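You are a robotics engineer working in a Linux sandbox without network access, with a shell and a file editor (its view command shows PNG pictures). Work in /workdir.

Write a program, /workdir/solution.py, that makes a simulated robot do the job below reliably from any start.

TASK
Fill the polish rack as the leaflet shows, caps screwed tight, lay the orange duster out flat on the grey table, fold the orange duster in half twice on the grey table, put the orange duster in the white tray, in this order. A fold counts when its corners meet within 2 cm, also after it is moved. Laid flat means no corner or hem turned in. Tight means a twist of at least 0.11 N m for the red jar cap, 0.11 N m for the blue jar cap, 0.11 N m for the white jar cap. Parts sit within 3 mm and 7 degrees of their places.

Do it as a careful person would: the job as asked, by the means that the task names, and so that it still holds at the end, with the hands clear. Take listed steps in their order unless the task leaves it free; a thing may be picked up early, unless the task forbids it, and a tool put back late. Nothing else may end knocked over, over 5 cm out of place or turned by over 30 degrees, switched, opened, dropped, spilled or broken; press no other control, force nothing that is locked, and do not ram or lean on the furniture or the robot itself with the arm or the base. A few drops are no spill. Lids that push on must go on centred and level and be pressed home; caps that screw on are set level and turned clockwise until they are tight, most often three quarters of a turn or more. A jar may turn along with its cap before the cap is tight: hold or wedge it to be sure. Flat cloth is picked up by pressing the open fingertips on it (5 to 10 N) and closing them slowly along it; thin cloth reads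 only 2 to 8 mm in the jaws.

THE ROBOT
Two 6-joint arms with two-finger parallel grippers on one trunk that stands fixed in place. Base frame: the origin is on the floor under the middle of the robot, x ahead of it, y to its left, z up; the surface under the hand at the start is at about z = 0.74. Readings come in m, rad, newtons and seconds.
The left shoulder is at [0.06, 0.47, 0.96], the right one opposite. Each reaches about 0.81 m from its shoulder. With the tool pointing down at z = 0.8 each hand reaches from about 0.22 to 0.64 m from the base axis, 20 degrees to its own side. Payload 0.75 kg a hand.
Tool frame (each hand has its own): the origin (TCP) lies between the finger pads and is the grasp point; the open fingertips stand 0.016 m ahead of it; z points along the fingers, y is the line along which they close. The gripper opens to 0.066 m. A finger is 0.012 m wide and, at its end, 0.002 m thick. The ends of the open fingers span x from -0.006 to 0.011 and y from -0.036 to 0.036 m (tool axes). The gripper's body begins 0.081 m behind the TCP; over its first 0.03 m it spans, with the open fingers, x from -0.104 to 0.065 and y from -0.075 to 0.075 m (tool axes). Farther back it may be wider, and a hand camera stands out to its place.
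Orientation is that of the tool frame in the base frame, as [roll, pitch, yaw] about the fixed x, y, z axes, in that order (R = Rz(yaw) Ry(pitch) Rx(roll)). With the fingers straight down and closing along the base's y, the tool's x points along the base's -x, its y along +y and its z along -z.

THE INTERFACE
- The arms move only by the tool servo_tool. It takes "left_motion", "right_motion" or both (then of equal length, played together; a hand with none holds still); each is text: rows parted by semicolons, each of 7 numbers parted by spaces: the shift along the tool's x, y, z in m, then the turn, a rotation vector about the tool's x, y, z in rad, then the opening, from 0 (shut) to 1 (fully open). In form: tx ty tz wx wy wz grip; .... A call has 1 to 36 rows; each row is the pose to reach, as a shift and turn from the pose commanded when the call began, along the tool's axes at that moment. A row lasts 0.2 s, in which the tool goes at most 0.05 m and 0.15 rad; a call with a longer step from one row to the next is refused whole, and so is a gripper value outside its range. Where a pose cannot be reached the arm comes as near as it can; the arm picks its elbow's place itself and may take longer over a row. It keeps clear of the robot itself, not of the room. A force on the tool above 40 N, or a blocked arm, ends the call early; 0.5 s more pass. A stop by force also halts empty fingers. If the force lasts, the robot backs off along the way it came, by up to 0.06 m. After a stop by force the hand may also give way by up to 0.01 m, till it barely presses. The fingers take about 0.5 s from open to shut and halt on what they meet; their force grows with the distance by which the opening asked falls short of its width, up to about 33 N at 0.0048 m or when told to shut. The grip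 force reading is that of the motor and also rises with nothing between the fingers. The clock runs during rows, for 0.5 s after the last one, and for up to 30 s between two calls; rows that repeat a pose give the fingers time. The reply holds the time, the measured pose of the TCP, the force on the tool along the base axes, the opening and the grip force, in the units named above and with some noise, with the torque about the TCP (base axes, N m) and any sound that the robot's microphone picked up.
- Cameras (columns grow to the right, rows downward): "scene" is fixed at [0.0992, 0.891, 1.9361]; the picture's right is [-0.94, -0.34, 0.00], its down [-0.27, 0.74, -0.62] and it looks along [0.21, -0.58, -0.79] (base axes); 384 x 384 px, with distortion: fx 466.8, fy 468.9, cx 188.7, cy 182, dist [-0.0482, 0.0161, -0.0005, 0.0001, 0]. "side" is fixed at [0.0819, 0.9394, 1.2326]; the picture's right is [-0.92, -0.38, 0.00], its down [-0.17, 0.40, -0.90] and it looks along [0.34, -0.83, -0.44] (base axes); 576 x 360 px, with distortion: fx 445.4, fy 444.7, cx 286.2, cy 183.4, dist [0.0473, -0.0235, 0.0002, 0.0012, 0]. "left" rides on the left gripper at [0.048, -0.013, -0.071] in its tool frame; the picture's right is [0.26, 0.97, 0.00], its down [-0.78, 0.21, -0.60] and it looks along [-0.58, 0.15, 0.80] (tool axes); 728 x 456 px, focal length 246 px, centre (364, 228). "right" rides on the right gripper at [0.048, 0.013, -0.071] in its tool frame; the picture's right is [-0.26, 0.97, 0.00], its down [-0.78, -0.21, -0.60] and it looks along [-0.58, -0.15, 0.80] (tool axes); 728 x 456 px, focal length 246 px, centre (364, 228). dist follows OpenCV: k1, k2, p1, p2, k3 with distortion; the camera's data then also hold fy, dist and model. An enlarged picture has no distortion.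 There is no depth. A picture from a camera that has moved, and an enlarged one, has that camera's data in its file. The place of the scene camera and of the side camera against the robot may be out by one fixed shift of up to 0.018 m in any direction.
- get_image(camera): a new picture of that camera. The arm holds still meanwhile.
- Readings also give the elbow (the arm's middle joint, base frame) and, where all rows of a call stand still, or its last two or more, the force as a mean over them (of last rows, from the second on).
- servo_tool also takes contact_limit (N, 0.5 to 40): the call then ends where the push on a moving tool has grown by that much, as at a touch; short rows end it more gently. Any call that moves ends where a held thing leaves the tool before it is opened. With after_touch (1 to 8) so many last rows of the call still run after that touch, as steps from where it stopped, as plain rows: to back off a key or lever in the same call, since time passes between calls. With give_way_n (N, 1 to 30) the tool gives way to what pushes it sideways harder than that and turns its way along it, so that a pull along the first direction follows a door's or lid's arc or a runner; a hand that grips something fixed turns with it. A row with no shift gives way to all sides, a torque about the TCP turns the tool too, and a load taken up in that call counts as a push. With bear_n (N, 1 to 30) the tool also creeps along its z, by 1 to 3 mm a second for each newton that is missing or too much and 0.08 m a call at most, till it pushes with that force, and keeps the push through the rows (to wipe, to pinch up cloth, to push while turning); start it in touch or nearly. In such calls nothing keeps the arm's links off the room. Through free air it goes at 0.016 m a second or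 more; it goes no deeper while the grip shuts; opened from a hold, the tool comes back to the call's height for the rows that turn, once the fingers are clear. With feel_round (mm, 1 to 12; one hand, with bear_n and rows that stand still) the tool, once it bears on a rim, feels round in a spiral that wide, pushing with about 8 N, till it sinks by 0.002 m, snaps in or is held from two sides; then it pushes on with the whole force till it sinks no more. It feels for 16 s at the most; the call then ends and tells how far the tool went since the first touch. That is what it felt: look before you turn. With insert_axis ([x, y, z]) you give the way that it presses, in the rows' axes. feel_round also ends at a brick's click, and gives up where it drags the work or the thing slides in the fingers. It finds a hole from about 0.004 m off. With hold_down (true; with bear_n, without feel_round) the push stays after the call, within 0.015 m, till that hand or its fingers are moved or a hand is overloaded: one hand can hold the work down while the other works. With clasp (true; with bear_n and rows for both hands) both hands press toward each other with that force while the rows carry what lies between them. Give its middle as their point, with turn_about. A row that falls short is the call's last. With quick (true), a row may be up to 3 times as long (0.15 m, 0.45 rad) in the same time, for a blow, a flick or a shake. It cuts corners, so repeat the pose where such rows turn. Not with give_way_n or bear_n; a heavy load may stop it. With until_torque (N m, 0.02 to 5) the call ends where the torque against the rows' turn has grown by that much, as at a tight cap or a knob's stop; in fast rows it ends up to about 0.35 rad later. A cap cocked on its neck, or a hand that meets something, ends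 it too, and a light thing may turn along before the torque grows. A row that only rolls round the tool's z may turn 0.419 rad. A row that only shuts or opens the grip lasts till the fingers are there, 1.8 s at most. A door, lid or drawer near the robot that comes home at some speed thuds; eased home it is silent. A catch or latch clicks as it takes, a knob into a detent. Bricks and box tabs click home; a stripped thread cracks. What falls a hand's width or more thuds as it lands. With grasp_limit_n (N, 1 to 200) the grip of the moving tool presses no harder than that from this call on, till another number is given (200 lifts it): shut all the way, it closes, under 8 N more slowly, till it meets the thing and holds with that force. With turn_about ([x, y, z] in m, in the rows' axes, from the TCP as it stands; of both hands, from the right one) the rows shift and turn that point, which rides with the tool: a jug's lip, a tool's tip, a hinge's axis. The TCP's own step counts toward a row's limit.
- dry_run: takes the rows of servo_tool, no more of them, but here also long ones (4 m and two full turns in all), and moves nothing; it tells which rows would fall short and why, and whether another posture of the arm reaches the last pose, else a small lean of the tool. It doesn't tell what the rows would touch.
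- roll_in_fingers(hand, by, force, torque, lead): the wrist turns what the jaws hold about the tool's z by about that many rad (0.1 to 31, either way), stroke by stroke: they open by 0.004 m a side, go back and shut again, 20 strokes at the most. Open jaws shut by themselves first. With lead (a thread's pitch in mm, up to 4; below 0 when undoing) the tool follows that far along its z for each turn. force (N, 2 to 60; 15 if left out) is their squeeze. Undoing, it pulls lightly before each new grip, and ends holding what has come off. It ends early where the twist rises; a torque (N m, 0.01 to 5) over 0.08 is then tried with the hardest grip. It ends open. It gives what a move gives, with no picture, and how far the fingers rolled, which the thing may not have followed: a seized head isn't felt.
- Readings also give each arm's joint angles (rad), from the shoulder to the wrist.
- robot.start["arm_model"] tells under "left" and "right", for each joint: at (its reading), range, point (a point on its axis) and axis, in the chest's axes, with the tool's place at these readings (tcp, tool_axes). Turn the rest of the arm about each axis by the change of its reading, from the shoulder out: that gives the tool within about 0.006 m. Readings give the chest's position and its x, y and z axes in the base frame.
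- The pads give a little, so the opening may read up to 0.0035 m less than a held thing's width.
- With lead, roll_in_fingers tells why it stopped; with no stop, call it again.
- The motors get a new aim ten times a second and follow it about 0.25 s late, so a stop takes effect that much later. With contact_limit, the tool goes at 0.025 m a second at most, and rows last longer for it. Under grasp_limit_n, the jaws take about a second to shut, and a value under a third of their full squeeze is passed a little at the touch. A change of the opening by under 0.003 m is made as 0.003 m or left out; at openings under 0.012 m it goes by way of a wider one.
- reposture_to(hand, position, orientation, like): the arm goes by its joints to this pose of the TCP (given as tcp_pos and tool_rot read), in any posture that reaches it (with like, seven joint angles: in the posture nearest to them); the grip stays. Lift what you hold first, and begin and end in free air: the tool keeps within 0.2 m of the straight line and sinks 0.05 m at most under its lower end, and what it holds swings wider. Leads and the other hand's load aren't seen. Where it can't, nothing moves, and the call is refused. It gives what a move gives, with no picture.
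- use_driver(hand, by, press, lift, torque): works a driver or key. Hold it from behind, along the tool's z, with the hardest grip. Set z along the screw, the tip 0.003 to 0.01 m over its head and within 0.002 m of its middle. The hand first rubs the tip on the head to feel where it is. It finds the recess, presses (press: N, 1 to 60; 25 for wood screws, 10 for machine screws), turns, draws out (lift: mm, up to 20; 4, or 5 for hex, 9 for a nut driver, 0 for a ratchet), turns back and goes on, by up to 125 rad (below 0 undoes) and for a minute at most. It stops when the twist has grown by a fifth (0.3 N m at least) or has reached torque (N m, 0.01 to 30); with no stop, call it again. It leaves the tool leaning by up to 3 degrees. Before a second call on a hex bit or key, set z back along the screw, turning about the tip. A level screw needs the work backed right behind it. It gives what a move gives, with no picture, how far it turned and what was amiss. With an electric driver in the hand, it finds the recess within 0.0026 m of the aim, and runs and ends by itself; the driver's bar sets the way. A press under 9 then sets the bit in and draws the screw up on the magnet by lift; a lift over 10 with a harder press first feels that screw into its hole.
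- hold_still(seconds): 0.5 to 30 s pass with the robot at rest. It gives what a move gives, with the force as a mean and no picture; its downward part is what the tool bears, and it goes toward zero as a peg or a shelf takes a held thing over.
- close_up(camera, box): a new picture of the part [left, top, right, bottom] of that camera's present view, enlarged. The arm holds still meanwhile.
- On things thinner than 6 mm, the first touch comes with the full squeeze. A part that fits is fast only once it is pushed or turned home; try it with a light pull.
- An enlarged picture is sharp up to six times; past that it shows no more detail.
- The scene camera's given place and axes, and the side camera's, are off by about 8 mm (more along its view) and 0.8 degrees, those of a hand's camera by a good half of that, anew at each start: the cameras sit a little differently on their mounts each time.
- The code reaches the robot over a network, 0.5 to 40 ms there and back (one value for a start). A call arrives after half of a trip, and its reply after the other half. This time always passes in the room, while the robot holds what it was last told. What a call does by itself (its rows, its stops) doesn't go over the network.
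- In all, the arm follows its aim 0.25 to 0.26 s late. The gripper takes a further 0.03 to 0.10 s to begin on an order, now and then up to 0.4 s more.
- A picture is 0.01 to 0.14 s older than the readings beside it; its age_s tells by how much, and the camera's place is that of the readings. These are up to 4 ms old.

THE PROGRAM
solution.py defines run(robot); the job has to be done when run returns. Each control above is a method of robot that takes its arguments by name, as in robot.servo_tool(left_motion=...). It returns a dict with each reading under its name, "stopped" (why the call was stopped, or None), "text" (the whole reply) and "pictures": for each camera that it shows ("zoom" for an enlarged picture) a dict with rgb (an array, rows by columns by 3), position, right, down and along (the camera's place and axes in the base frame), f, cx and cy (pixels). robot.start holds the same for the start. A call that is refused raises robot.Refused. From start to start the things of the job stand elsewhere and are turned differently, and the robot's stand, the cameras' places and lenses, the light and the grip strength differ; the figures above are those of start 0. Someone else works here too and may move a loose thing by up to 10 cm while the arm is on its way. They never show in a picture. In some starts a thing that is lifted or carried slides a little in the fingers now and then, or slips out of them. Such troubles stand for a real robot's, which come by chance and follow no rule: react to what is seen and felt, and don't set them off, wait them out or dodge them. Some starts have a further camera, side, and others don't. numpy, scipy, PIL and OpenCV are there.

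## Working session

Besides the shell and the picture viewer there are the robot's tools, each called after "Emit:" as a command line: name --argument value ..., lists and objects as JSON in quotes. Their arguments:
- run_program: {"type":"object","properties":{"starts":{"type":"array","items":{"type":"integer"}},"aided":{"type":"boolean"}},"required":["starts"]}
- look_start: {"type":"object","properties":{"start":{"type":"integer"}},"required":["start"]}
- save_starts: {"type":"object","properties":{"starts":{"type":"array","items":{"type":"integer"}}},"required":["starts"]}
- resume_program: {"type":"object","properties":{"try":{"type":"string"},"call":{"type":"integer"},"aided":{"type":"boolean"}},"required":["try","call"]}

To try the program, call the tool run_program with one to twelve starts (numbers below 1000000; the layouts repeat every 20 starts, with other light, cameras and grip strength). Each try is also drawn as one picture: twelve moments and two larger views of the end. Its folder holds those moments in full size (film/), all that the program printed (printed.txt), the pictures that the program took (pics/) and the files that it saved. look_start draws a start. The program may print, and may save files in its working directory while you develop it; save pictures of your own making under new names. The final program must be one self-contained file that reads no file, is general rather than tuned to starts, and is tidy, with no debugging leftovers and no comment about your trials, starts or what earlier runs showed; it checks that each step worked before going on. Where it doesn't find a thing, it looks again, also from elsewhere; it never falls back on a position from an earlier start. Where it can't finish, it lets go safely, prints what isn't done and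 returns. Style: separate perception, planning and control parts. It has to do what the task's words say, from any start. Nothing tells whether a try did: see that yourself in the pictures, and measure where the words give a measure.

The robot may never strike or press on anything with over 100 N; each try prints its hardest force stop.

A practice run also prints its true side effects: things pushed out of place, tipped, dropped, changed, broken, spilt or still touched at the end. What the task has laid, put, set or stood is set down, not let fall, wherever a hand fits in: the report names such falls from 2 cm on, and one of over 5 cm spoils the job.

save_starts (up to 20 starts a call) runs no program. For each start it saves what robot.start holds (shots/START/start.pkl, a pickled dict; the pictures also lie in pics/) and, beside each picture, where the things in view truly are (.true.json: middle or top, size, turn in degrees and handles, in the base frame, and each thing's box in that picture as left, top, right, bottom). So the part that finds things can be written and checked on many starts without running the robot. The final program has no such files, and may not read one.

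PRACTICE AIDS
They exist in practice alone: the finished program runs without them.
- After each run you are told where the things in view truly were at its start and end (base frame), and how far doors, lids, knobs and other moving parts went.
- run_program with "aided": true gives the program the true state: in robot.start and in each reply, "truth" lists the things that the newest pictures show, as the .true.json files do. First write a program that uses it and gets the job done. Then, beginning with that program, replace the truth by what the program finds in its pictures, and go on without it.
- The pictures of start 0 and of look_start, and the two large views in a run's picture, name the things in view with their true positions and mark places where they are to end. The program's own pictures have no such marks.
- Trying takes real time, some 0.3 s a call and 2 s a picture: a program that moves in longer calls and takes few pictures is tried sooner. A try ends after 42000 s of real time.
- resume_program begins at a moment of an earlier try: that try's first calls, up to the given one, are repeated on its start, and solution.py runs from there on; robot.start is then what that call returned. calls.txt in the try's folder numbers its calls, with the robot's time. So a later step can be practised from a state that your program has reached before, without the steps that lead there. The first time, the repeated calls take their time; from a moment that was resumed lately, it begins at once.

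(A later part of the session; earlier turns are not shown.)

View /workdir/view/m1.png

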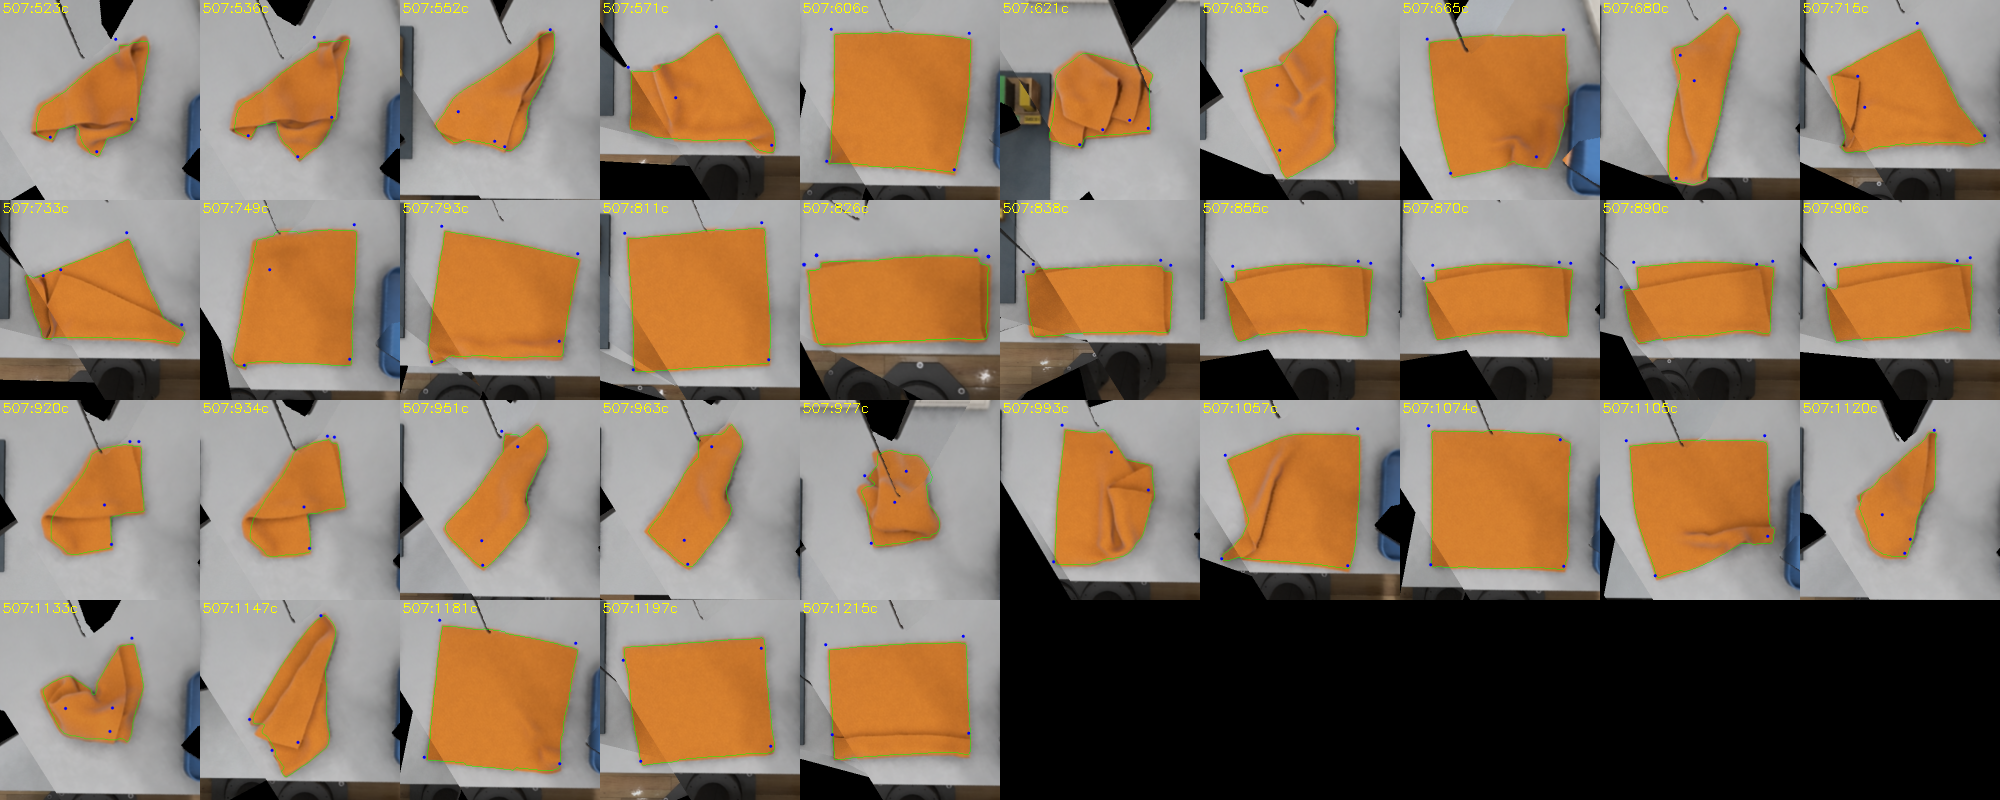

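View /workdir/view/m.png

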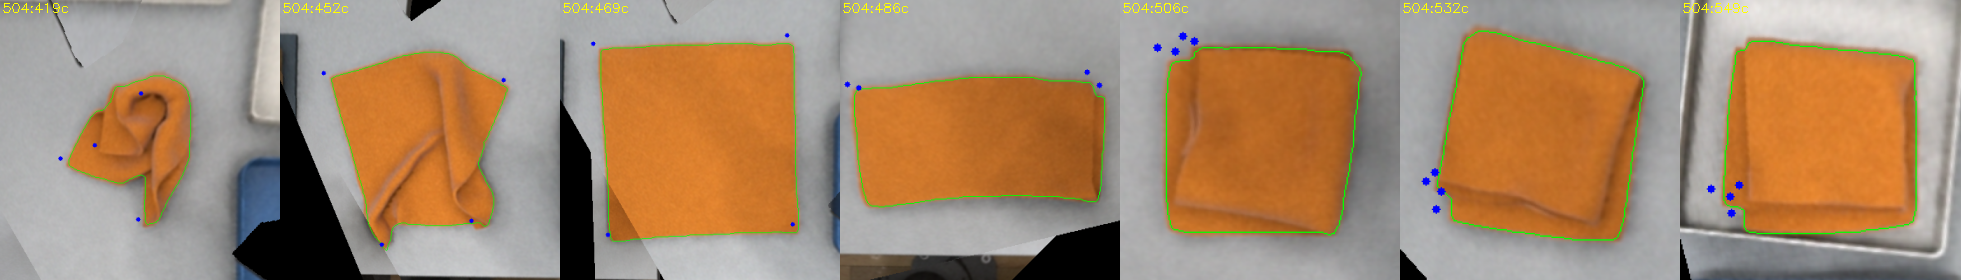

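```bash
cd /workdir && wc -l src/*.py && cat src/m_run.py src/j_job.py
```

```text
   126 src/a_geometry.py
   269 src/b_control.py
   293 src/c_views.py
    71 src/d_rack.py
   157 src/e_parts.py
    39 src/f_table.py
   128 src/g_cloth.py
    75 src/h_plan.py
   123 src/i_grips.py
   110 src/i_hands.py
    82 src/j_job.py
   271 src/k_rack_job.py
   410 src/l_cloth_job.py
    19 src/m_run.py
  2173 total

def run(robot):
    bench = Bench(Body(robot))
    rack_work, duster_done = None, False
    try:
        bench.prepare_left()
        rack_work = RackWork(bench)
        rack_work.fill()
        bench.prepare_right()
        DusterWork(bench).finish()
        duster_done = True
    except Setback as setback:
        print(f"Stopping, as {setback}.")
    with contextlib.suppress(Setback):
        bench.body.move({arm: parking(arm) for arm in bench.body.arms}, grip=1)
    seated = [part.name for part in rack_work.seated] if rack_work else []
    undone = [f"the {part.name} is not in the rack" for part in leaflet_parts() if part.name not in seated]
    undone += [] if duster_done else ["the duster is not folded and put away"]
    print("Not done: " + "; ".join(undone) + "." if undone else "The rack is filled and the folded duster is in the tray.")
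# ======================================================================================
# The job
# ======================================================================================

class Bench:
    """Knows where the rack, the dish and the tray stand, and calibrates the arms on them."""

    def __init__(self, body):
        self.body = body
        self.rack = self.dish = self.tray = None

    def view_of(self, arm, points, side=None):
        """A picture of the points from one hand, with the other one out of the way."""
        goals = {arm: vantage(arm, points, side)}
        for other in set(self.body.arms) - {arm}:
            if min(norm(other.tool[:3, 3] - place) for place in (goals[arm][:3, 3], np.mean(points, axis=0))) < 0.38:
                goals[other] = parking(other)
        self.body.move(goals, grip=1, rest=1)
        return self.body.look(arm)

    def search_rack(self, arm):
        for y, lean in ((0.35, 0.45), (0.35, 0.2), (0.15, 0.45), (0.55, 0.45), (0.35, 0.7), (-0.05, 0.6)):
            self.body.move({arm: pose(downward(0, lean), [0.36, y, TABLE + 0.28])}, grip=1, rest=2)
            guess = RACK.guesses(self.body.look(arm), [0.5, y, MAT], 0.28)[0]
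            rack = RACK.spot(self.body.look(arm, apply(guess, RACK_OUTLINE), 0.04), guess)
            if rack is not None:
                self.rack = rack_pose(*rack[:2, 3], bearing(rack[:3, 0]))
                return
        raise Setback("the rack was not found")

    def locate(self, pattern, place):
        """Finds the dish or the tray near a place, or else farther off, and measures it from over its middle."""
        for shift in ([0, 0, 0], [0, 0.15, 0], [0, -0.15, 0], [-0.12, 0, 0], [0.1, 0, 0]):
            centre = at_height(place, TABLE) + shift
            frame = find_tray(self.view_of(self.body.right, centre + pattern.box(0.05)), pattern, centre, 0.22)
            if frame is not None:
                frame = find_tray(self.view_of(self.body.right, apply(frame, pattern.box(0.015))), pattern, frame[:3, 3], 0.11)
            if frame is not None:
                return frame
        raise Setback(f"the {pattern.name} was not found")

    def sight(self, arm, pattern, frames, free, sightings):
        """Views a pattern from many postures; tells whether one set of the arm's errors explains nearly all views."""
        misfit, earlier = [], len(sightings)
        for tool in calibration_poses(arm, pattern, frames[pattern], 10 if pattern is RACK else 7):
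            if arm.reaches(tool, 0):
                self.body.move({arm: tool}, rest=3)
                view = self.body.look(arm, apply(frames[pattern], pattern.marks), 0.025 if len(sightings) > 2 else 0.06)
                frame = pattern.spot(view, frames[pattern])
                if frame is not None:
                    sightings.append((view, pattern, view.project(apply(frame, pattern.marks))))
                    misfit = calibrate(arm, sightings, frames, free)
        return len(sightings) - earlier >= (7 if pattern is RACK else 4) and np.sort(misfit)[-2] < 1.5

    def prepare_left(self):
        left, right = self.body.arms
        self.body.move({right: parking(right)})
        for _ in range(3):
            self.search_rack(left)
            frames = {RACK: self.rack}
            if self.sight(left, RACK, frames, RACK, []):
                self.rack = frames[RACK]
                return
        raise Setback("the left arm could not be calibrated")

    def prepare_right(self):
        """The rack ties the right arm to the left one, and the dish gives it its height over the table."""
        left, right = self.body.arms
        for _ in range(3):
            self.body.move({left: parking(left)})
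            frames, sightings = {RACK: self.rack}, []
            if self.sight(right, RACK, frames, None, sightings):
                frames[DISH] = self.locate(DISH, right.shoulder + [0.35, 0.17, 0])
                if self.sight(right, DISH, frames, DISH, sightings):
                    self.dish = frames[DISH]
                    self.body.move({right: parking(right)})
                    return
            self.body.move({right: parking(right)})
            self.search_rack(left)
        raise Setback("the right arm could not be calibrated")
```

```bash
cd /workdir && cat src/k_rack_job.py
```

```text
SAFE_HEIGHT = MAT + 0.085
FULL_FORCE = 200
# With this grip the pads slip on a cap once it is well past tight.
CAP_FORCE = 17
POCKET_DEPTH = RACK_TOP - RACK_FLOOR
STROKE_START, STROKE_END = 2.6, -2.1


class RackWork:
    """Fills the rack with the left hand."""

    def __init__(self, bench):
        self.bench, self.body, self.arm = bench, bench.body, bench.body.left
        self.parts = leaflet_parts()
        self.seated = []
        self.ground = bench.rack @ pose(position=[-0.11, 0.03, 0.02])
        self.grip = self.taken_from = None

    def seat(self, part, depth=CAP_SET):
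        rise = JAR.size[2] - depth if part.form is CAP else 0
        return self.bench.rack @ pose(position=[POCKET_X, POCKETS[part.pocket], RACK_FLOOR + rise])

    def obstacles(self, but):
        boxes = [(self.bench.rack, RACK_SIZE)]
        for part in self.parts:
            if part is not but and part.frame is not None:
                boxes += solid_boxes(part.form, self.seat(part, CAP_TIGHT) if part in self.seated else part.frame)
        return boxes

    def rise(self):
        """Lifts the hand clear of everything on the mat."""
        lift = SAFE_HEIGHT - apply(self.arm.tool, PAD)[2]
        if lift > 0.004:
            self.body.move({self.arm: nearest_reachable(self.arm, shifted(self.arm.tool, lift * Z))}, speed=0.12)

    def register_rack(self, view):
        """Takes the rack's pose from a view; tells whether the view showed it."""
        contents = [apply(inv(self.bench.rack) @ self.seat(part, CAP_TIGHT), part.form.points) for part in self.seated]
        rack = refit_rack(view, self.bench.rack, contents)
        if rack is not None:
            self.bench.rack = rack
            for points in contents:
                view.hide(apply(rack, points))
        return rack is not None

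    def survey(self, wanted):
        """Finds the rack and the loose parts, looking farther and from other sides until the wanted part shows."""
        self.rise()
        for widen, sides in ((0, (0.0, 2.2, -2.2)), (0.08, (3.1, 1.5, -1.5)), (0.16, (0.7, -0.7, 2.6))):
            ground = apply(self.ground, along_outline(rectangle(0, 0, 0.28 + widen, 0.36 + widen, 0), 0.06)[0])
            views = []
            for side in sides:
                self.body.move({self.arm: vantage(self.arm, ground, heading(side))}, grip=1, rest=2)
                views.append(self.body.look(self.arm, ground, 0.03))
            if not any([self.register_rack(view) for view in views[::-1]]):
                self.bench.search_rack(self.arm)
            taken = [apply(self.bench.rack, RACK_OUTLINE)]
            for part in self.parts:
                if part not in self.seated:
                    part.frame = find_part(views, part, ground.mean(axis=0), 0.28, taken)
                    taken += [] if part.frame is None else [apply(part.frame, part.form.points)]
            if wanted.frame is not None:
                return
        raise Setback(f"the {wanted.name} was not found")

    def hover_over(self, part):
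        """Brings the open hand over the part and looks, until the part stands where the hand expects it."""
        for _ in range(5):
            grip = choose_grip(self.arm, part, self.seat(part), self.obstacles(part))
            taking = part.frame @ grip.tool
            hover = shifted(taking, -taking[:3, 2] * (SAFE_HEIGHT - apply(taking, PAD)[2]))
            self.rise()
            self.body.move({self.arm: nearest_reachable(self.arm, hover)}, grip=1, rest=2)
            view = self.body.look(self.arm, apply(part.frame, part.form.points), 0.02)
            fit = best_pose([view], part.form, [part.frame], part.frame, tilt=0.01)
            if fit.matched < 0.6 or fit.visible < 0.4:
                self.survey(part)
                continue
            moved, part.frame = norm(fit.frame[:3, 3] - part.frame[:3, 3]), fit.frame
            if moved < 0.01:
                return grip
        raise Setback(f"the {part.name} could not be made out")

    def take(self, part, grip):
        """Grips the part and lifts it a little."""
        taking = part.frame @ grip.tool
        gap = max(part.form.size[2] - part.form.shoulder - 0.008, 0) + part.form.bite + 0.005
        target, way = apply(taking, PAD), taking[:3, 2]
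        self.body.move({self.arm: shifted(taking, -(gap + 0.006) * way)}, speed=0.1, grip=grip.opening / FULL_OPENING)
        self.body.creep(self.arm, PAD, target, way, [gap])
        self.body.line_up(self.arm, PAD, target, way, within=0.0012)
        if self.body.creep(self.arm, PAD, target, way, [0.55 * gap, 0.004, 0, 0]) > 0.004:
            raise Setback(f"the fingers met something on their way to the {part.name}")
        self.body.line_up(self.arm, PAD, target, way, within=0.0012)
        self.body.set_grip([self.arm], 0, grasp_limit_n=CAP_FORCE if part.form is CAP else FULL_FORCE)
        self.grip = Grip(inv(squared_in_jaws(inv(self.arm.tool) @ part.frame, grip)), grip.width, grip.opening)
        self.check_hold(part)
        self.taken_from = self.arm.tool
        self.body.move({self.arm: shifted(self.arm.tool, 0.014 * Z)}, speed=0.06, rest=1)
        self.see_in_hand(part)

    def check_hold(self, part):
        if not -0.005 < self.arm.opening - self.grip.width < 0.004:
            raise Setback(f"the {part.name} is not between the fingers")

    def see_in_hand(self, part):
        """Measures how the part sits in the fingers."""
        self.check_hold(part)
        expected = self.arm.tool @ inv(self.grip.tool)
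        view = self.body.look(self.arm, apply(expected, part.form.points), 0.008)
        fit = fit_in_hand(view, part.form, expected)
        if fit.matched < 0.6:
            raise Setback(f"the {part.name} sits askew in the fingers")
        self.grip.tool = inv(fit.frame) @ view.tool

    def cross_to(self, part, goal):
        """Carries the part over to a pose of the tool, as low as is safe."""
        outline = [along_outline(rectangle(0, 0, *part.form.size[:2], z), 0.008)[0] for z in (0, 0.015)]
        way = lowest_crossing(self.arm, goal, apply(inv(self.grip.tool), np.vstack(outline)), self.obstacles(part))
        if self.body.move({self.arm: way[0]}, speed=0.1) or self.body.follow({self.arm: way[1:]}, speed=0.1):
            raise Setback(f"the way with the {part.name} was cut short")

    def carry(self, part, depth):
        """Holds the part over its seat and looks at both, until neither has shifted; returns the seat's pose."""
        for _ in range(4):
            cost, seat = choose_turn(self.arm, part.form, self.seat(part), self.grip, self.arm.joints[5], self.obstacles(part))
            if cost == np.inf:
                raise Setback(f"the {part.name} cannot be set into its place as it is held")
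            turn, goal = inv(self.seat(part)) @ seat, shifted(seat @ self.grip.tool, (depth + 0.014) * Z)
            self.cross_to(part, goal)
            self.body.move({self.arm: shifted(goal, -0.004 * Z)}, speed=0.08, rest=2)
            self.see_in_hand(part)
            view = self.body.look(self.arm)
            view.hide(apply(view.tool @ inv(self.grip.tool), part.form.points))
            if not self.register_rack(view):
                raise Setback("the rack is not where it was")
            seat = self.seat(part) @ turn
            miss = inv(seat) @ self.arm.tool @ inv(self.grip.tool)
            if norm(miss[:2, 3]) < 0.008 and np.all(np.abs(rotvec(miss[:3, :3])) < [0.05, 0.05, 1 if part.form is CAP else 0.03]):
                return seat
        raise Setback(f"the {part.name} cannot be brought over its place")

    def lower(self, part, seat, depth):
        """Lowers the held part in, feeling for the way where it catches; tells whether it is then seen to sit."""
        foot, target = inv(self.grip.tool)[:3, 3], seat[:3, 3]
        twist = rotvec(seat[:3, :3] @ self.grip.tool[:3, :3] @ self.arm.tool[:3, :3].T)[2]
        if part.form is not CAP and abs(twist) > 0.008:
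            self.body.roll(self.arm, -twist)
        self.body.creep(self.arm, foot, target, -Z, [depth + 0.006, depth + 0.003, depth + 0.003])
        self.body.line_up(self.arm, foot, target - 0.0005 * X, -Z)
        if self.body.stir_down(self.arm, foot, target + max(depth - 0.007, 0) * Z - 0.0005 * X) > 0.003:
            self.body.feel_in(self.arm)
        if self.body.creep(self.arm, foot, target, -Z, [0.003, -0.001]) > 0.55 * depth:
            return False
        return fit_in_seat(self.body.look(self.arm, apply(seat, part.form.points), 0.012), part, seat) is not None

    def set_in(self, part):
        depth = CAP_SET if part.form is CAP else POCKET_DEPTH
        for _ in range(4):
            seat = self.carry(part, depth)
            if self.lower(part, seat, depth):
                self.taken_from = None
                return
            self.body.move({self.arm: shifted(seat @ self.grip.tool, (depth + 0.014) * Z)}, speed=0.05, rest=1)
            self.see_in_hand(part)
        raise Setback(f"the {part.name} does not go into its place")

    def grip_cap_anew(self, cap, turned):
        """Opens the fingers, rolls the wrist back and grips the cap squarely."""
        self.body.set_grip([self.arm], CAP.size[0] + 0.011)
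        target = apply(self.seat(cap), (CAP.size[2] - CAP.bite + 0.001 - min(turned * THREAD_LEAD, CAP_TIGHT - CAP_SET)) * Z)
        tool = pose(downward(self.arm.bearing_to(target) + STROKE_START), target + FINGERTIP * Z)
        for _ in range(4):
            if norm(self.arm.tool[:3, 3] - tool[:3, 3]) > 0.003 or angle_between(self.arm.tool[:3, 2], -Z) > 0.035:
                self.body.move({self.arm: shifted(tool, 0.005 * Z)}, turn_rate=0.72)
                self.body.creep(self.arm, FINGERTIP * Z, target, -Z, [0, 0])
            while self.arm.joints[5] < STROKE_START - 0.3:
                self.body.roll(self.arm, max(self.arm.joints[5] - STROKE_START, -1.7))
            self.body.line_up(self.arm, FINGERTIP * Z, target, -Z)
            if norm(apply(self.arm.tool, FINGERTIP * Z) - target) < 0.003:
                break
        self.body.set_grip([self.arm], 0, grasp_limit_n=CAP_FORCE + max(0.0, turned - 12))
        if abs(self.arm.opening - CAP.size[0]) > 0.004:
            raise Setback(f"the {cap.name} is not on its jar")

    def tighten(self):
        """Turns on in small steps; tells whether the cap then resists as a tight one does.

        The wrist's readings include its friction, so the marks lie well above the twist that is asked for.
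        """
        readings = []
        for _ in range(8):
            self.body.roll(self.arm, 0.1)
            readings.append(self.arm.twist)
            if len(readings) > 1 and (readings[-1] > 0.29 or sum(readings[-3:]) > 0.65):
                return True
        return np.mean(readings[-4:]) > 0.17

    def screw_tight(self, cap, held_true):
        """Turns the cap stroke by stroke until it is tight."""
        turned = 0.0
        while turned < 20:
            if not held_true or self.arm.joints[5] < STROKE_END + 0.3:
                self.grip_cap_anew(cap, turned)
            held_true, start = True, self.arm.joints[5]
            stopped = self.body.roll(self.arm, min(start - STROKE_END, 1.7), THREAD_LEAD, 0.14 if turned < 7 else 0.08, until_torque=0.12)
            if abs(self.arm.opening - CAP.size[0]) > 0.004:
                raise Setback(f"the fingers slipped off the {cap.name}")
            if (stopped or self.arm.twist > 0.14) and self.tighten():
                return
            turned += start - self.arm.joints[5]
        raise Setback(f"the {cap.name} does not get tight")

    def let_go(self, part):
        """Opens the fingers and lifts the hand away; a part that is not in its place is first put back."""
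        if self.taken_from is not None and self.arm.opening > 0.012:
            self.cross_to(part, shifted(self.taken_from, 0.018 * Z))
            points = apply(inv(self.grip.tool), part.form.points)
            lowest = points[np.argmin(points @ self.taken_from[2, :3])]
            ground = at_height(apply(self.taken_from, lowest), apply(part.frame, part.form.points)[:, 2].min())
            self.body.creep(self.arm, lowest, ground, -Z, [0.006, 0.001])
        self.taken_from = None
        self.body.set_grip([self.arm], self.arm.opening + 0.008)
        if apply(self.arm.tool, PAD)[2] < SAFE_HEIGHT - 0.02:
            self.body.move({self.arm: shifted(self.arm.tool, -0.028 * self.arm.tool[:3, 2])}, speed=0.08)
        self.rise()

    def height_over_seat(self, part):
        """Looks at the part's place; returns how high over its seat the part stands there, or None if it does not."""
        self.body.set_grip([self.arm], FULL_OPENING)
        for side in (None, 3.1, 0.0):
            if side is not None:
                self.body.move({self.arm: vantage(self.arm, apply(self.bench.rack, RACK_OUTLINE), heading(side))}, rest=2)
            if self.register_rack(self.body.look(self.arm)):
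                seat = self.seat(part, CAP_TIGHT)
                frame = fit_in_seat(self.body.look(self.arm, apply(seat, part.form.points), 0.015), part, seat)
                if frame is not None:
                    part.frame = frame
                    return (inv(seat) @ frame)[2, 3]
        part.frame = None
        return None

    def put_in(self, part):
        on_jar = False
        for _ in range(6):
            tight = part.form is not CAP
            try:
                if not on_jar:
                    if part.frame is None:
                        self.survey(part)
                    self.take(part, self.hover_over(part))
                    self.set_in(part)
                if part.form is CAP:
                    held = inv(self.grip.tool)
                    self.screw_tight(part, not on_jar and angle_between(held[:3, 2], -Z) < 0.06 and norm(held[:2, 3]) < 0.002)
                    tight = True
            except Setback as setback:
                print(f"Trying again, as {setback}.")
            self.let_go(part)
            height = self.height_over_seat(part)
            if tight and height is not None and height < 0.002:
                self.seated.append(part)
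                return
            on_jar = part.form is CAP and height is not None
        raise Setback(f"the {part.name} would not go into its place")

    def fill(self):
        self.body.move({self.arm: nearest_reachable(self.arm, pose(downward(), apply(self.bench.rack, [-0.02, 0, 0.12])))})
        self.body.warm_up(self.arm)
        for part in self.parts:
            self.put_in(part)
```

```bash
cd /workdir && cat src/d_rack.py src/e_parts.py src/i_grips.py
```

```text
# ======================================================================================
# Perception: the rack, which also serves to calibrate the arms
# ======================================================================================

# The rack's frame lies on the mat, with x pointing away from the labels.
RACK_TOP = 0.026
RACK_SIZE = (0.082, 0.256, RACK_TOP)
RACK_FLOOR = 0.0105
POCKETS = {"coarse": 0.0955, "fine": 0.0355, "finish": -0.0245, "rough": -0.0725, "smooth": -0.1125}
POCKET_X = 0.005
RACK_OUTLINE = rectangle(0, 0, *RACK_SIZE)
RACK_MOUTHS = [rectangle(POCKET_X, y, *((0.0392, 0.0392) if y > -0.05 else (0.0512, 0.0232)), RACK_TOP)
               for y in POCKETS.values()]
RACK_LABELS = [rectangle(-0.032, y, 0.014, 0.032, 0.0085) for y in POCKETS.values()]
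RACK_LINES = [rectangle(0.009, 0, 0.064, 0.256, RACK_TOP), *RACK_MOUTHS, *RACK_LABELS]
RACK_MARKS = np.vstack([RACK_LINES[0], RACK_LABELS[0][:1], RACK_LABELS[-1][:1]])
RACK = Pattern("rack", RACK_SIZE, Shape([], RACK_LINES, 0.003), RACK_MARKS, 1,
               lambda red, green, blue: np.clip(5 * (red - blue) / (red + blue), 0, 1))


def rack_pose(x, y, yaw):
    return pose(rot(yaw * Z), [x, y, MAT])


def refit_rack(view, rack, contents):
    """The rack's pose in a view, sought near its last pose and then farther off; None if the view does not show it.

    `contents` are clouds of points, in the rack's frame, round the things that hide parts of it.
    """
    def fitted(guess):
        masked = copy.copy(view)
        masked.clear = view.clear.copy()
        for points in contents:
            masked.hide(apply(guess, points))
        return fit_shape([masked], RACK.shape, guess, (0.005, 0.003, 0.002, 0.0012), (0.02, 0.02, 0.02, 0.01, 0.01, 0.1))

    fits = [fitted(rack)]
    if fits[0].matched < 0.62:
        turned = [rack @ pose(rot(yaw * Z)) for yaw in np.radians(np.arange(-12, 13, 3))]
        fits += [fitted(shifted(*match)) for match in RACK.slide(view, rack @ pose(position=RACK_TOP * Z), 0.02, turned)[:2]]
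    fits = [fit for fit in fits if fit.visible > 0.12]
    if all(fit.matched < 0.5 for fit in fits):
        fits = [fit for fit in [fitted(RACK.guesses(view, at_height(rack[:3, 3], MAT), 0.14)[0])] if fit.visible > 0.45]
    best = max(fits, key=lambda fit: fit.matched, default=Fit(rack))
    return best.frame if best.matched >= 0.5 else None


def calibrate(arm, sightings, frames, free):
    """Fits the arm's errors, and the pose of the `free` pattern, to sightings; returns each sighting's misfit.

    A sighting is a view, a pattern and the pixels of its marks. `frames` holds the patterns' poses.
    """
    slack = np.r_[0.02, 0.02, 0.02, 0.06, 0.06, 0.06, [0.01] * 3, [0.008] * 3, [0.01] * 3]
    slack[[0, 6, 7]] *= 0.1 if free is RACK else 2

    def placed(pattern, values):
        return frames[pattern] @ nudge([values[15], values[16], 0, 0, 0, values[17]]) if pattern is free else frames[pattern]

    def misses(values):
        errors, mount = values[:15], arm.true_mount(values[:15])
        pixel_misses = [(view.project(apply(placed(pattern, values), pattern.marks), arm.true_tool(view.joints, errors) @ mount @ view.aim)
                         - seen).ravel() * FOCAL / view.focal for view, pattern, seen in sightings]
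        return np.r_[np.concatenate(pixel_misses), 0.5 * errors / slack, values[15:]]

    fit = least_squares(misses, np.r_[arm.errors, 0, 0, 0], x_scale=0.01)
    fit = least_squares(misses, fit.x, loss="cauchy", x_scale=0.01)
    arm.errors = fit.x[:15]
    frames.update({pattern: placed(pattern, fit.x) for pattern in frames})
    return np.abs(fit.fun[:-18]).reshape(len(sightings), -1).mean(axis=1)


# ======================================================================================
# Perception: jars, caps and blocks
# ======================================================================================

@dataclass
class Form:
    """A part's model, which stands on the origin, and how it may be held."""
    shape: Shape
    size: tuple
    turns: int
    shoulder: float
    bite: float

    @property
    def points(self):
        return np.vstack(self.shape.solids)


JAR = Form(Shape([rounded_box(0.034, 0.034, 0.0417, 0.0034), np.vstack([ring(0.0115, 0.0417), ring(0.0105, 0.053)])],
                 [ring(0.0105, 0.053)]), (0.034, 0.034, 0.053), turns=4, shoulder=0.0417, bite=0.019)
CAP = Form(Shape([np.vstack([ring(0.0154, 0), ring(0.0154, 0.0102), ring(0.0151, 0.0133), ring(0.0128, 0.015)])],
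                 [ring(0.0151, 0.0133)], 0.0015), (0.031, 0.031, 0.015), turns=24, shoulder=0.015, bite=0.011)
BLOCK = Form(Shape([rounded_box(0.046, 0.0174, 0.056, 0.002)], [rectangle(0, 0, 0.0457, 0.0163, 0.0555)]),
             (0.046, 0.018, 0.056), turns=2, shoulder=0.056, bite=0.026)
# How far a cap reaches down over the jar's neck when it is set on, and when it is tight.
CAP_SET, CAP_TIGHT = 0.006, 0.0105
THREAD_LEAD = 0.0033 / (2 * np.pi)


@dataclass(eq=False)
class Part:
    """One of the things that go into the rack; its tint is given as a middle and a spread."""
    name: str
    form: Form
    pocket: str
    tint: tuple
    spread: tuple
    frame: np.ndarray = None


def leaflet_parts():
    """The parts in the order in which the leaflet puts them in."""
    return [Part("coarse jar", JAR, "coarse", (0.33, -0.09, -0.1), (0.09, 0.06, 0.35)),
            Part("fine jar", JAR, "fine", (-0.12, 0.13, 0.05), (0.06, 0.06, 0.3)),
            Part("finish jar", JAR, "finish", (0.03, -0.1, 0.12), (0.04, 0.045, 0.3)),
            Part("red cap", CAP, "coarse", (0.95, -0.09, -0.6), (0.2, 0.1, 0.45)),
            Part("blue cap", CAP, "fine", (-0.31, 0.56, -0.55), (0.12, 0.12, 0.4)),
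            Part("white cap", CAP, "finish", (0.02, -0.035, 0.22), (0.04, 0.04, 0.2)),
            Part("rough block", BLOCK, "rough", (-0.57, -0.53, -0.5), (0.12, 0.12, 0.45)),
            Part("smooth block", BLOCK, "smooth", (0.18, -1.08, -0.25), (0.12, 0.2, 0.45))]


def top_candidates(views, part, place, reach, taken):
    """Places at which the views show a patch of the part's colour at the height of its top, likeliest first."""
    chart = Chart(place - reach - 0.03, place + reach + 0.03, MAT + part.form.size[2] - 0.002, 0.002)
    votes, voters = 0.0, 0.6
    for view in views:
        seen = view.sees(chart.points)
        votes += seen * np.exp(-0.5 * norm((view.tints(chart.points) - part.tint) / part.spread) ** 2)
        voters += seen
    share = ((votes / voters) ** 1.5).astype(np.float32)
    score = cv2.GaussianBlur(share, (0, 0), 3) - 0.7 * cv2.GaussianBlur(share, (0, 0), 9)
    for outline in taken:
        cv2.fillConvexPoly(score, cv2.convexHull(chart.cells(outline).astype(np.int32)), 0)
    peaks = (score == cv2.dilate(score, np.ones((13, 13)))) & (score > max(0.015, 0.3 * score.max()))
    return chart.points[peaks][np.argsort(-score[peaks])[:3]]


def resting_poses(form, place):
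    """Ways to stand at a place: upright on the mat or the table, or tipped as on the mat's edge."""
    yaws = [0] if form is CAP else np.arange(0, 2 * np.pi / form.turns - 0.01, np.radians(11.25))
    tilts = [(MAT, np.zeros(3)), (TABLE, np.zeros(3))]
    tilts += [(TABLE, slope * heading(angle)) for slope in ((0.22, 0.38) if form is CAP else (0.24,))
              for angle in np.radians(np.arange(0, 360, 45))]
    poses = []
    for yaw, (ground, tilt) in itertools.product(yaws, tilts):
        turn = rot(tilt) @ rot(yaw * Z)
        lowest = (form.shape.solids[0] @ turn[2]).min()
        poses.append(pose(turn, at_height(place - turn[:, 2] * form.size[2], ground - lowest)))
    return poses


def best_pose(views, form, guesses, like=np.eye(4), tilt=0.3):
    """Slides the guessed poses about over the pictures' edges, then fits the most promising ones."""
    shifts = Chart((-0.014, -0.014), (0.015, 0.015), 0, 0.002).points.reshape(-1, 1, 3)
    support = np.zeros((len(guesses), len(shifts)))
    for view in views:
        blur = max(1.0, 0.001 * view.focal / norm(guesses[0][:3, 3] - view.eye))
        field = line_field(view.rgb / view.white(), blur) * view.clear[..., None]
        for k, guess in enumerate(guesses):
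            points, directions = form.shape.edges(apply(inv(guess), view.eye))
            ends = view.project(apply(guess, [points, points + 1e-3 * directions]))
            found = pixels(field, view.project(apply(guess, points) + shifts))
            support[k] += (found * line_vectors(ends[1] - ends[0])).sum(axis=2).mean(axis=1)
    starts = [shifted(guesses[k], shifts[np.argmax(support[k]), 0]) for k in np.argsort(-support.max(axis=1))[:5]]
    best = max((fit_shape(views, form.shape, start, (0.004, 0.003, 0.002, 0.0015), (0.02, 0.02, 0.02, tilt, tilt, 0.3))
                for start in starts), key=lambda fit: fit.merit)
    best.frame = turned_like(form, best.frame, like)
    return best


def turned_like(form, frame, like):
    """Of all the poses in which the part looks the same, the one that is nearest to `like`."""
    spin = bearing(frame[:3, :3].T @ like[:3, 0])
    return frame @ pose(rot((spin if form is CAP else spin - wrap(spin, 2 * np.pi / form.turns)) * Z))


def fit_in_hand(view, form, expected):
    """The pose of a held part, which may have slid or swivelled between the jaws."""
    jaw_axis = np.abs(view.tool[:3, 1] @ expected[:3, :3])
    slack = (0.01,) * 3 + ((0.1,) * 3 if form is CAP else tuple(0.004 + 0.2 * jaw_axis ** 2))
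    pads, fits = view.tool @ pose(position=0.01 * Z), []
    for swivel, slide in itertools.product((0, -0.17, 0.17, -0.38, 0.38, -0.65, 0.65), (0, 0.005, -0.005)):
        start = pads @ nudge([0, 0, slide, 0, swivel, 0]) @ inv(pads) @ expected
        fits.append(fit_shape([view], form.shape, start, (0.004, 0.0025, 0.0015, 0.001), slack))
        if fits[-1].matched > 0.8:
            break
    best = max(fits, key=lambda fit: fit.matched - 8 * norm(fit.frame[:3, 3] - expected[:3, 3]))
    best.frame = turned_like(form, best.frame, expected)
    return best


def fit_in_seat(view, part, seat):
    """The pose of a part that stands in or just over its seat, or None if the view shows no such part."""
    starts = [shifted(seat, rise * Z) for rise in (0, 0.005, 0.01)]
    floor = seat[2, 3] - 1 if part.form is CAP else seat[2, 3] + RACK_TOP - RACK_FLOOR + 0.002
    best = max((fit_shape([view], part.form.shape, start, (0.003, 0.002, 0.0012), (0.003, 0.003, 0.02, 0.05, 0.05, 0.1), floor)
                for start in starts), key=lambda fit: fit.merit)
    if best.matched < 0.62 or best.visible < 0.3 or norm((inv(seat) @ best.frame)[:2, 3]) > 0.004:
        return None
    return best.frame


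def rests_on_table(form, frame):
    lowest = apply(frame, form.points)[:, 2].min()
    return TABLE - 0.009 < lowest < MAT + 0.009


def find_part(views, part, place, reach, taken):
    """The pose of a loose part within reach of a place and outside the outlines that are taken, or None."""
    fits = [best_pose(views, part.form, resting_poses(part.form, top))
            for top in top_candidates(views, part, place, reach, taken)]
    fits = [fit for fit in fits if fit.visible > 0.4 and fit.matched > 0.45 and rests_on_table(part.form, fit.frame)]
    if not fits:
        return None
    frame = max(fits, key=lambda fit: fit.merit).frame
    if angle_between(frame[:3, 2], Z) < 0.11:
        upright = turning(frame[:3, 2], Z) @ frame[:3, :3]
        return pose(upright, apply(frame, part.form.size[2] * Z) - part.form.size[2] * Z)
    return frame


def solid_boxes(form, frame):
    """Boxes that stand on the part's frame and together enclose it."""
    return [(frame, (*np.ptp(solid[:, :2], axis=0), solid[:, 2].max())) for solid in form.shape.solids]


PAD = np.array([0.002, 0.0, FINGERTIP])
PALM = np.array(list(itertools.product(np.linspace(-0.104, 0.065, 9), np.linspace(-0.075, 0.075, 7), [-0.081])))


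def hand_points(opening):
    """Points all over the fingers and the underside of the gripper's body."""
    depths = np.r_[FINGERTIP, np.arange(0.012, -0.06, -0.006)]
    halves, thicknesses = (np.interp(-depths, -FINGER[:, 0], FINGER[:, k]) for k in (1, 2))
    fingers = [[PAD[0] + x * half, side * (opening / 2 + y * thick), z] for z, half, thick in zip(depths, halves, thicknesses)
               for x in (-1, 0, 1) for y in (0, 0.5, 1) for side in (-1, 1)]
    return np.vstack([fingers, PALM])


def clearance(points, boxes):
    """The least distance from the points to any of the (frame, size) boxes, which stand on their frames."""
    gaps = [norm(np.maximum(np.abs(apply(inv(frame), points) - size[2] / 2 * Z) - np.divide(size, 2), 0)).min(initial=1.0)
            for frame, size in boxes]
    return min(gaps, default=1.0)


@dataclass
class Grip:
    """A way to hold a part: the tool's pose in the part's frame, the width held and the jaws' opening beforehand."""
    tool: np.ndarray
    width: float
    opening: float


def grips_on(form):
    """The ways to take a part by its sides, each with a cost."""
    quarters = max(4, form.turns)
    for k, lean, play in itertools.product(range(quarters), (0, -0.2, 0.2, -0.4, 0.4), (0.012, 0.007)):
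        turn = downward(2 * np.pi * k / quarters, lean)
        width = form.size[1 - k % 2]
        pinched = (form.shoulder - form.bite / 2) * Z
        pad = FINGERTIP * Z if form is CAP else PAD
        tool = pose(turn, pinched - turn @ (pad - (form.bite / 2 - 0.004 * abs(lean)) * Z))
        yield abs(lean) + 30 * (0.012 - play) + 2 * (width > 0.04), Grip(tool, width, width + play)


def squared_in_jaws(held, grip):
    """A part's pose in the tool's frame once the flat jaws have centred it and turned it square."""
    middle = apply(grip.tool, PAD - 0.008 * Z)
    turn = turning(held[:3, :3] @ grip.tool[:3, 1], Y) @ held[:3, :3]
    return pose(turn, apply(held, middle) * [1, 0, 1] - turn @ middle)


def nearest_reachable(arm, frame):
    """The pose itself, or else the same with the fingers leaned outward as little as will do."""
    for lean in np.arange(0, 1.0, 0.04):
        turn = rot(lean * heading(arm.bearing_to(frame[:3, 3]) - np.pi / 2)) @ frame[:3, :3]
        leaned = pose(turn, apply(frame, PAD) - turn @ PAD)
        if arm.reaches(leaned, 0.01):
            return leaned
    raise Setback(f"the {arm.side} hand cannot reach {np.round(frame[:3, 3], 2)}")


def posture_cost(arm, frame):
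    """Grows toward the end of the arm's reach and of the wrist's roll; endless where the pose is out of reach."""
    if not (arm.reaches(frame, 0.03) and arm.reaches(shifted(frame, 0.05 * Z), -0.02)):
        return np.inf
    joints = arm.solve(frame)
    return 0.08 * joints[5] ** 2 + 2 * max(0, arm.low[2] + 0.35 - joints[2])


def crowding(tool, opening, boxes):
    """Grows as the hand comes near any of the boxes; endless where it would touch."""
    gap = clearance(apply(tool, hand_points(opening)), boxes)
    return np.inf if gap < 0.0015 else 80 * max(0, 0.007 - gap)


def choose_turn(arm, form, seat, grip, roll, boxes):
    """The cost and pose of the best among the turns in which a held part fits its seat.

    Jaws that close across the rack are preferred, since a jar that catches on a rim then cannot swivel in them.
    """
    options = []
    for k in range(form.turns):
        turned = seat @ pose(rot(2 * np.pi * k / form.turns * Z))
        tool = turned @ grip.tool
        along = abs(tool[:3, 1] @ seat[:3, 1]) if form is JAR else 0.0
        options.append((posture_cost(arm, tool) + 0.1 * abs(arm.solve(tool)[5] - roll) + 0.7 * along, turned))
    options.sort(key=lambda option: option[0])
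    return min(((cost + 0.5 * crowding(turned @ grip.tool, grip.width + 0.006, boxes), turned) for cost, turned in options[:4]),
               key=lambda option: option[0])


def choose_grip(arm, part, seat, boxes):
    """The best grip for taking a part and setting it into its seat."""
    best = (np.inf, None)
    for cost, grip in sorted(grips_on(part.form), key=lambda option: option[0]):
        taking = part.frame @ grip.tool
        cost += posture_cost(arm, taking) + 6 * abs(taking[2, 1]) * (part.form is CAP)
        if cost < best[0]:
            cost += crowding(taking, grip.opening, boxes)
        if cost < best[0]:
            cost += choose_turn(arm, part.form, seat, grip, arm.solve(taking)[5], boxes)[0]
            best = min(best, (cost, grip), key=lambda option: option[0])
    if best[1] is None:
        raise Setback(f"there is no way to take the {part.name}")
    return best[1]


def lowest_crossing(arm, goal, load, boxes):
    """The lowest level way over to a goal on which the hand and its load (points in the tool's frame) keep clear."""
    here, ways = arm.tool, []
    points = np.vstack([load, hand_points(arm.opening)])
    across = np.cross(Z, goal[:3, 3] - here[:3, 3])
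    for swerve in (0, -0.25, 0.25, -0.5, 0.5):
        middle = shifted(arm.true_tool(arm.route([goal], 2)[0], arm.errors), swerve * across)
        tools = [arm.true_tool(joints, arm.errors) for joints in arm.route([middle, goal], 16)]
        swept = np.vstack([apply(pose(tool[:3, :3], tool[:3, 3] * [1, 1, 0]), points) for tool in [here, *tools]])
        for z in np.arange(max(here[2, 3], goal[2, 3]), TABLE + 0.2, 0.005):
            if clearance(swept[swept[:, 2] + z < TABLE + 0.09] + z * Z, boxes) > 0.011:
                break
        way = [pose(frame[:3, :3], at_height(frame[:3, 3], z)) for frame in (here, middle, goal)]
        if all(arm.reaches(frame, -0.02) for frame in way):
            ways.append((z + 0.02 * abs(swerve), way))
    if not ways:
        raise Setback("there is no clear way to the rack")
    return min(ways, key=lambda option: option[0])[1]
```

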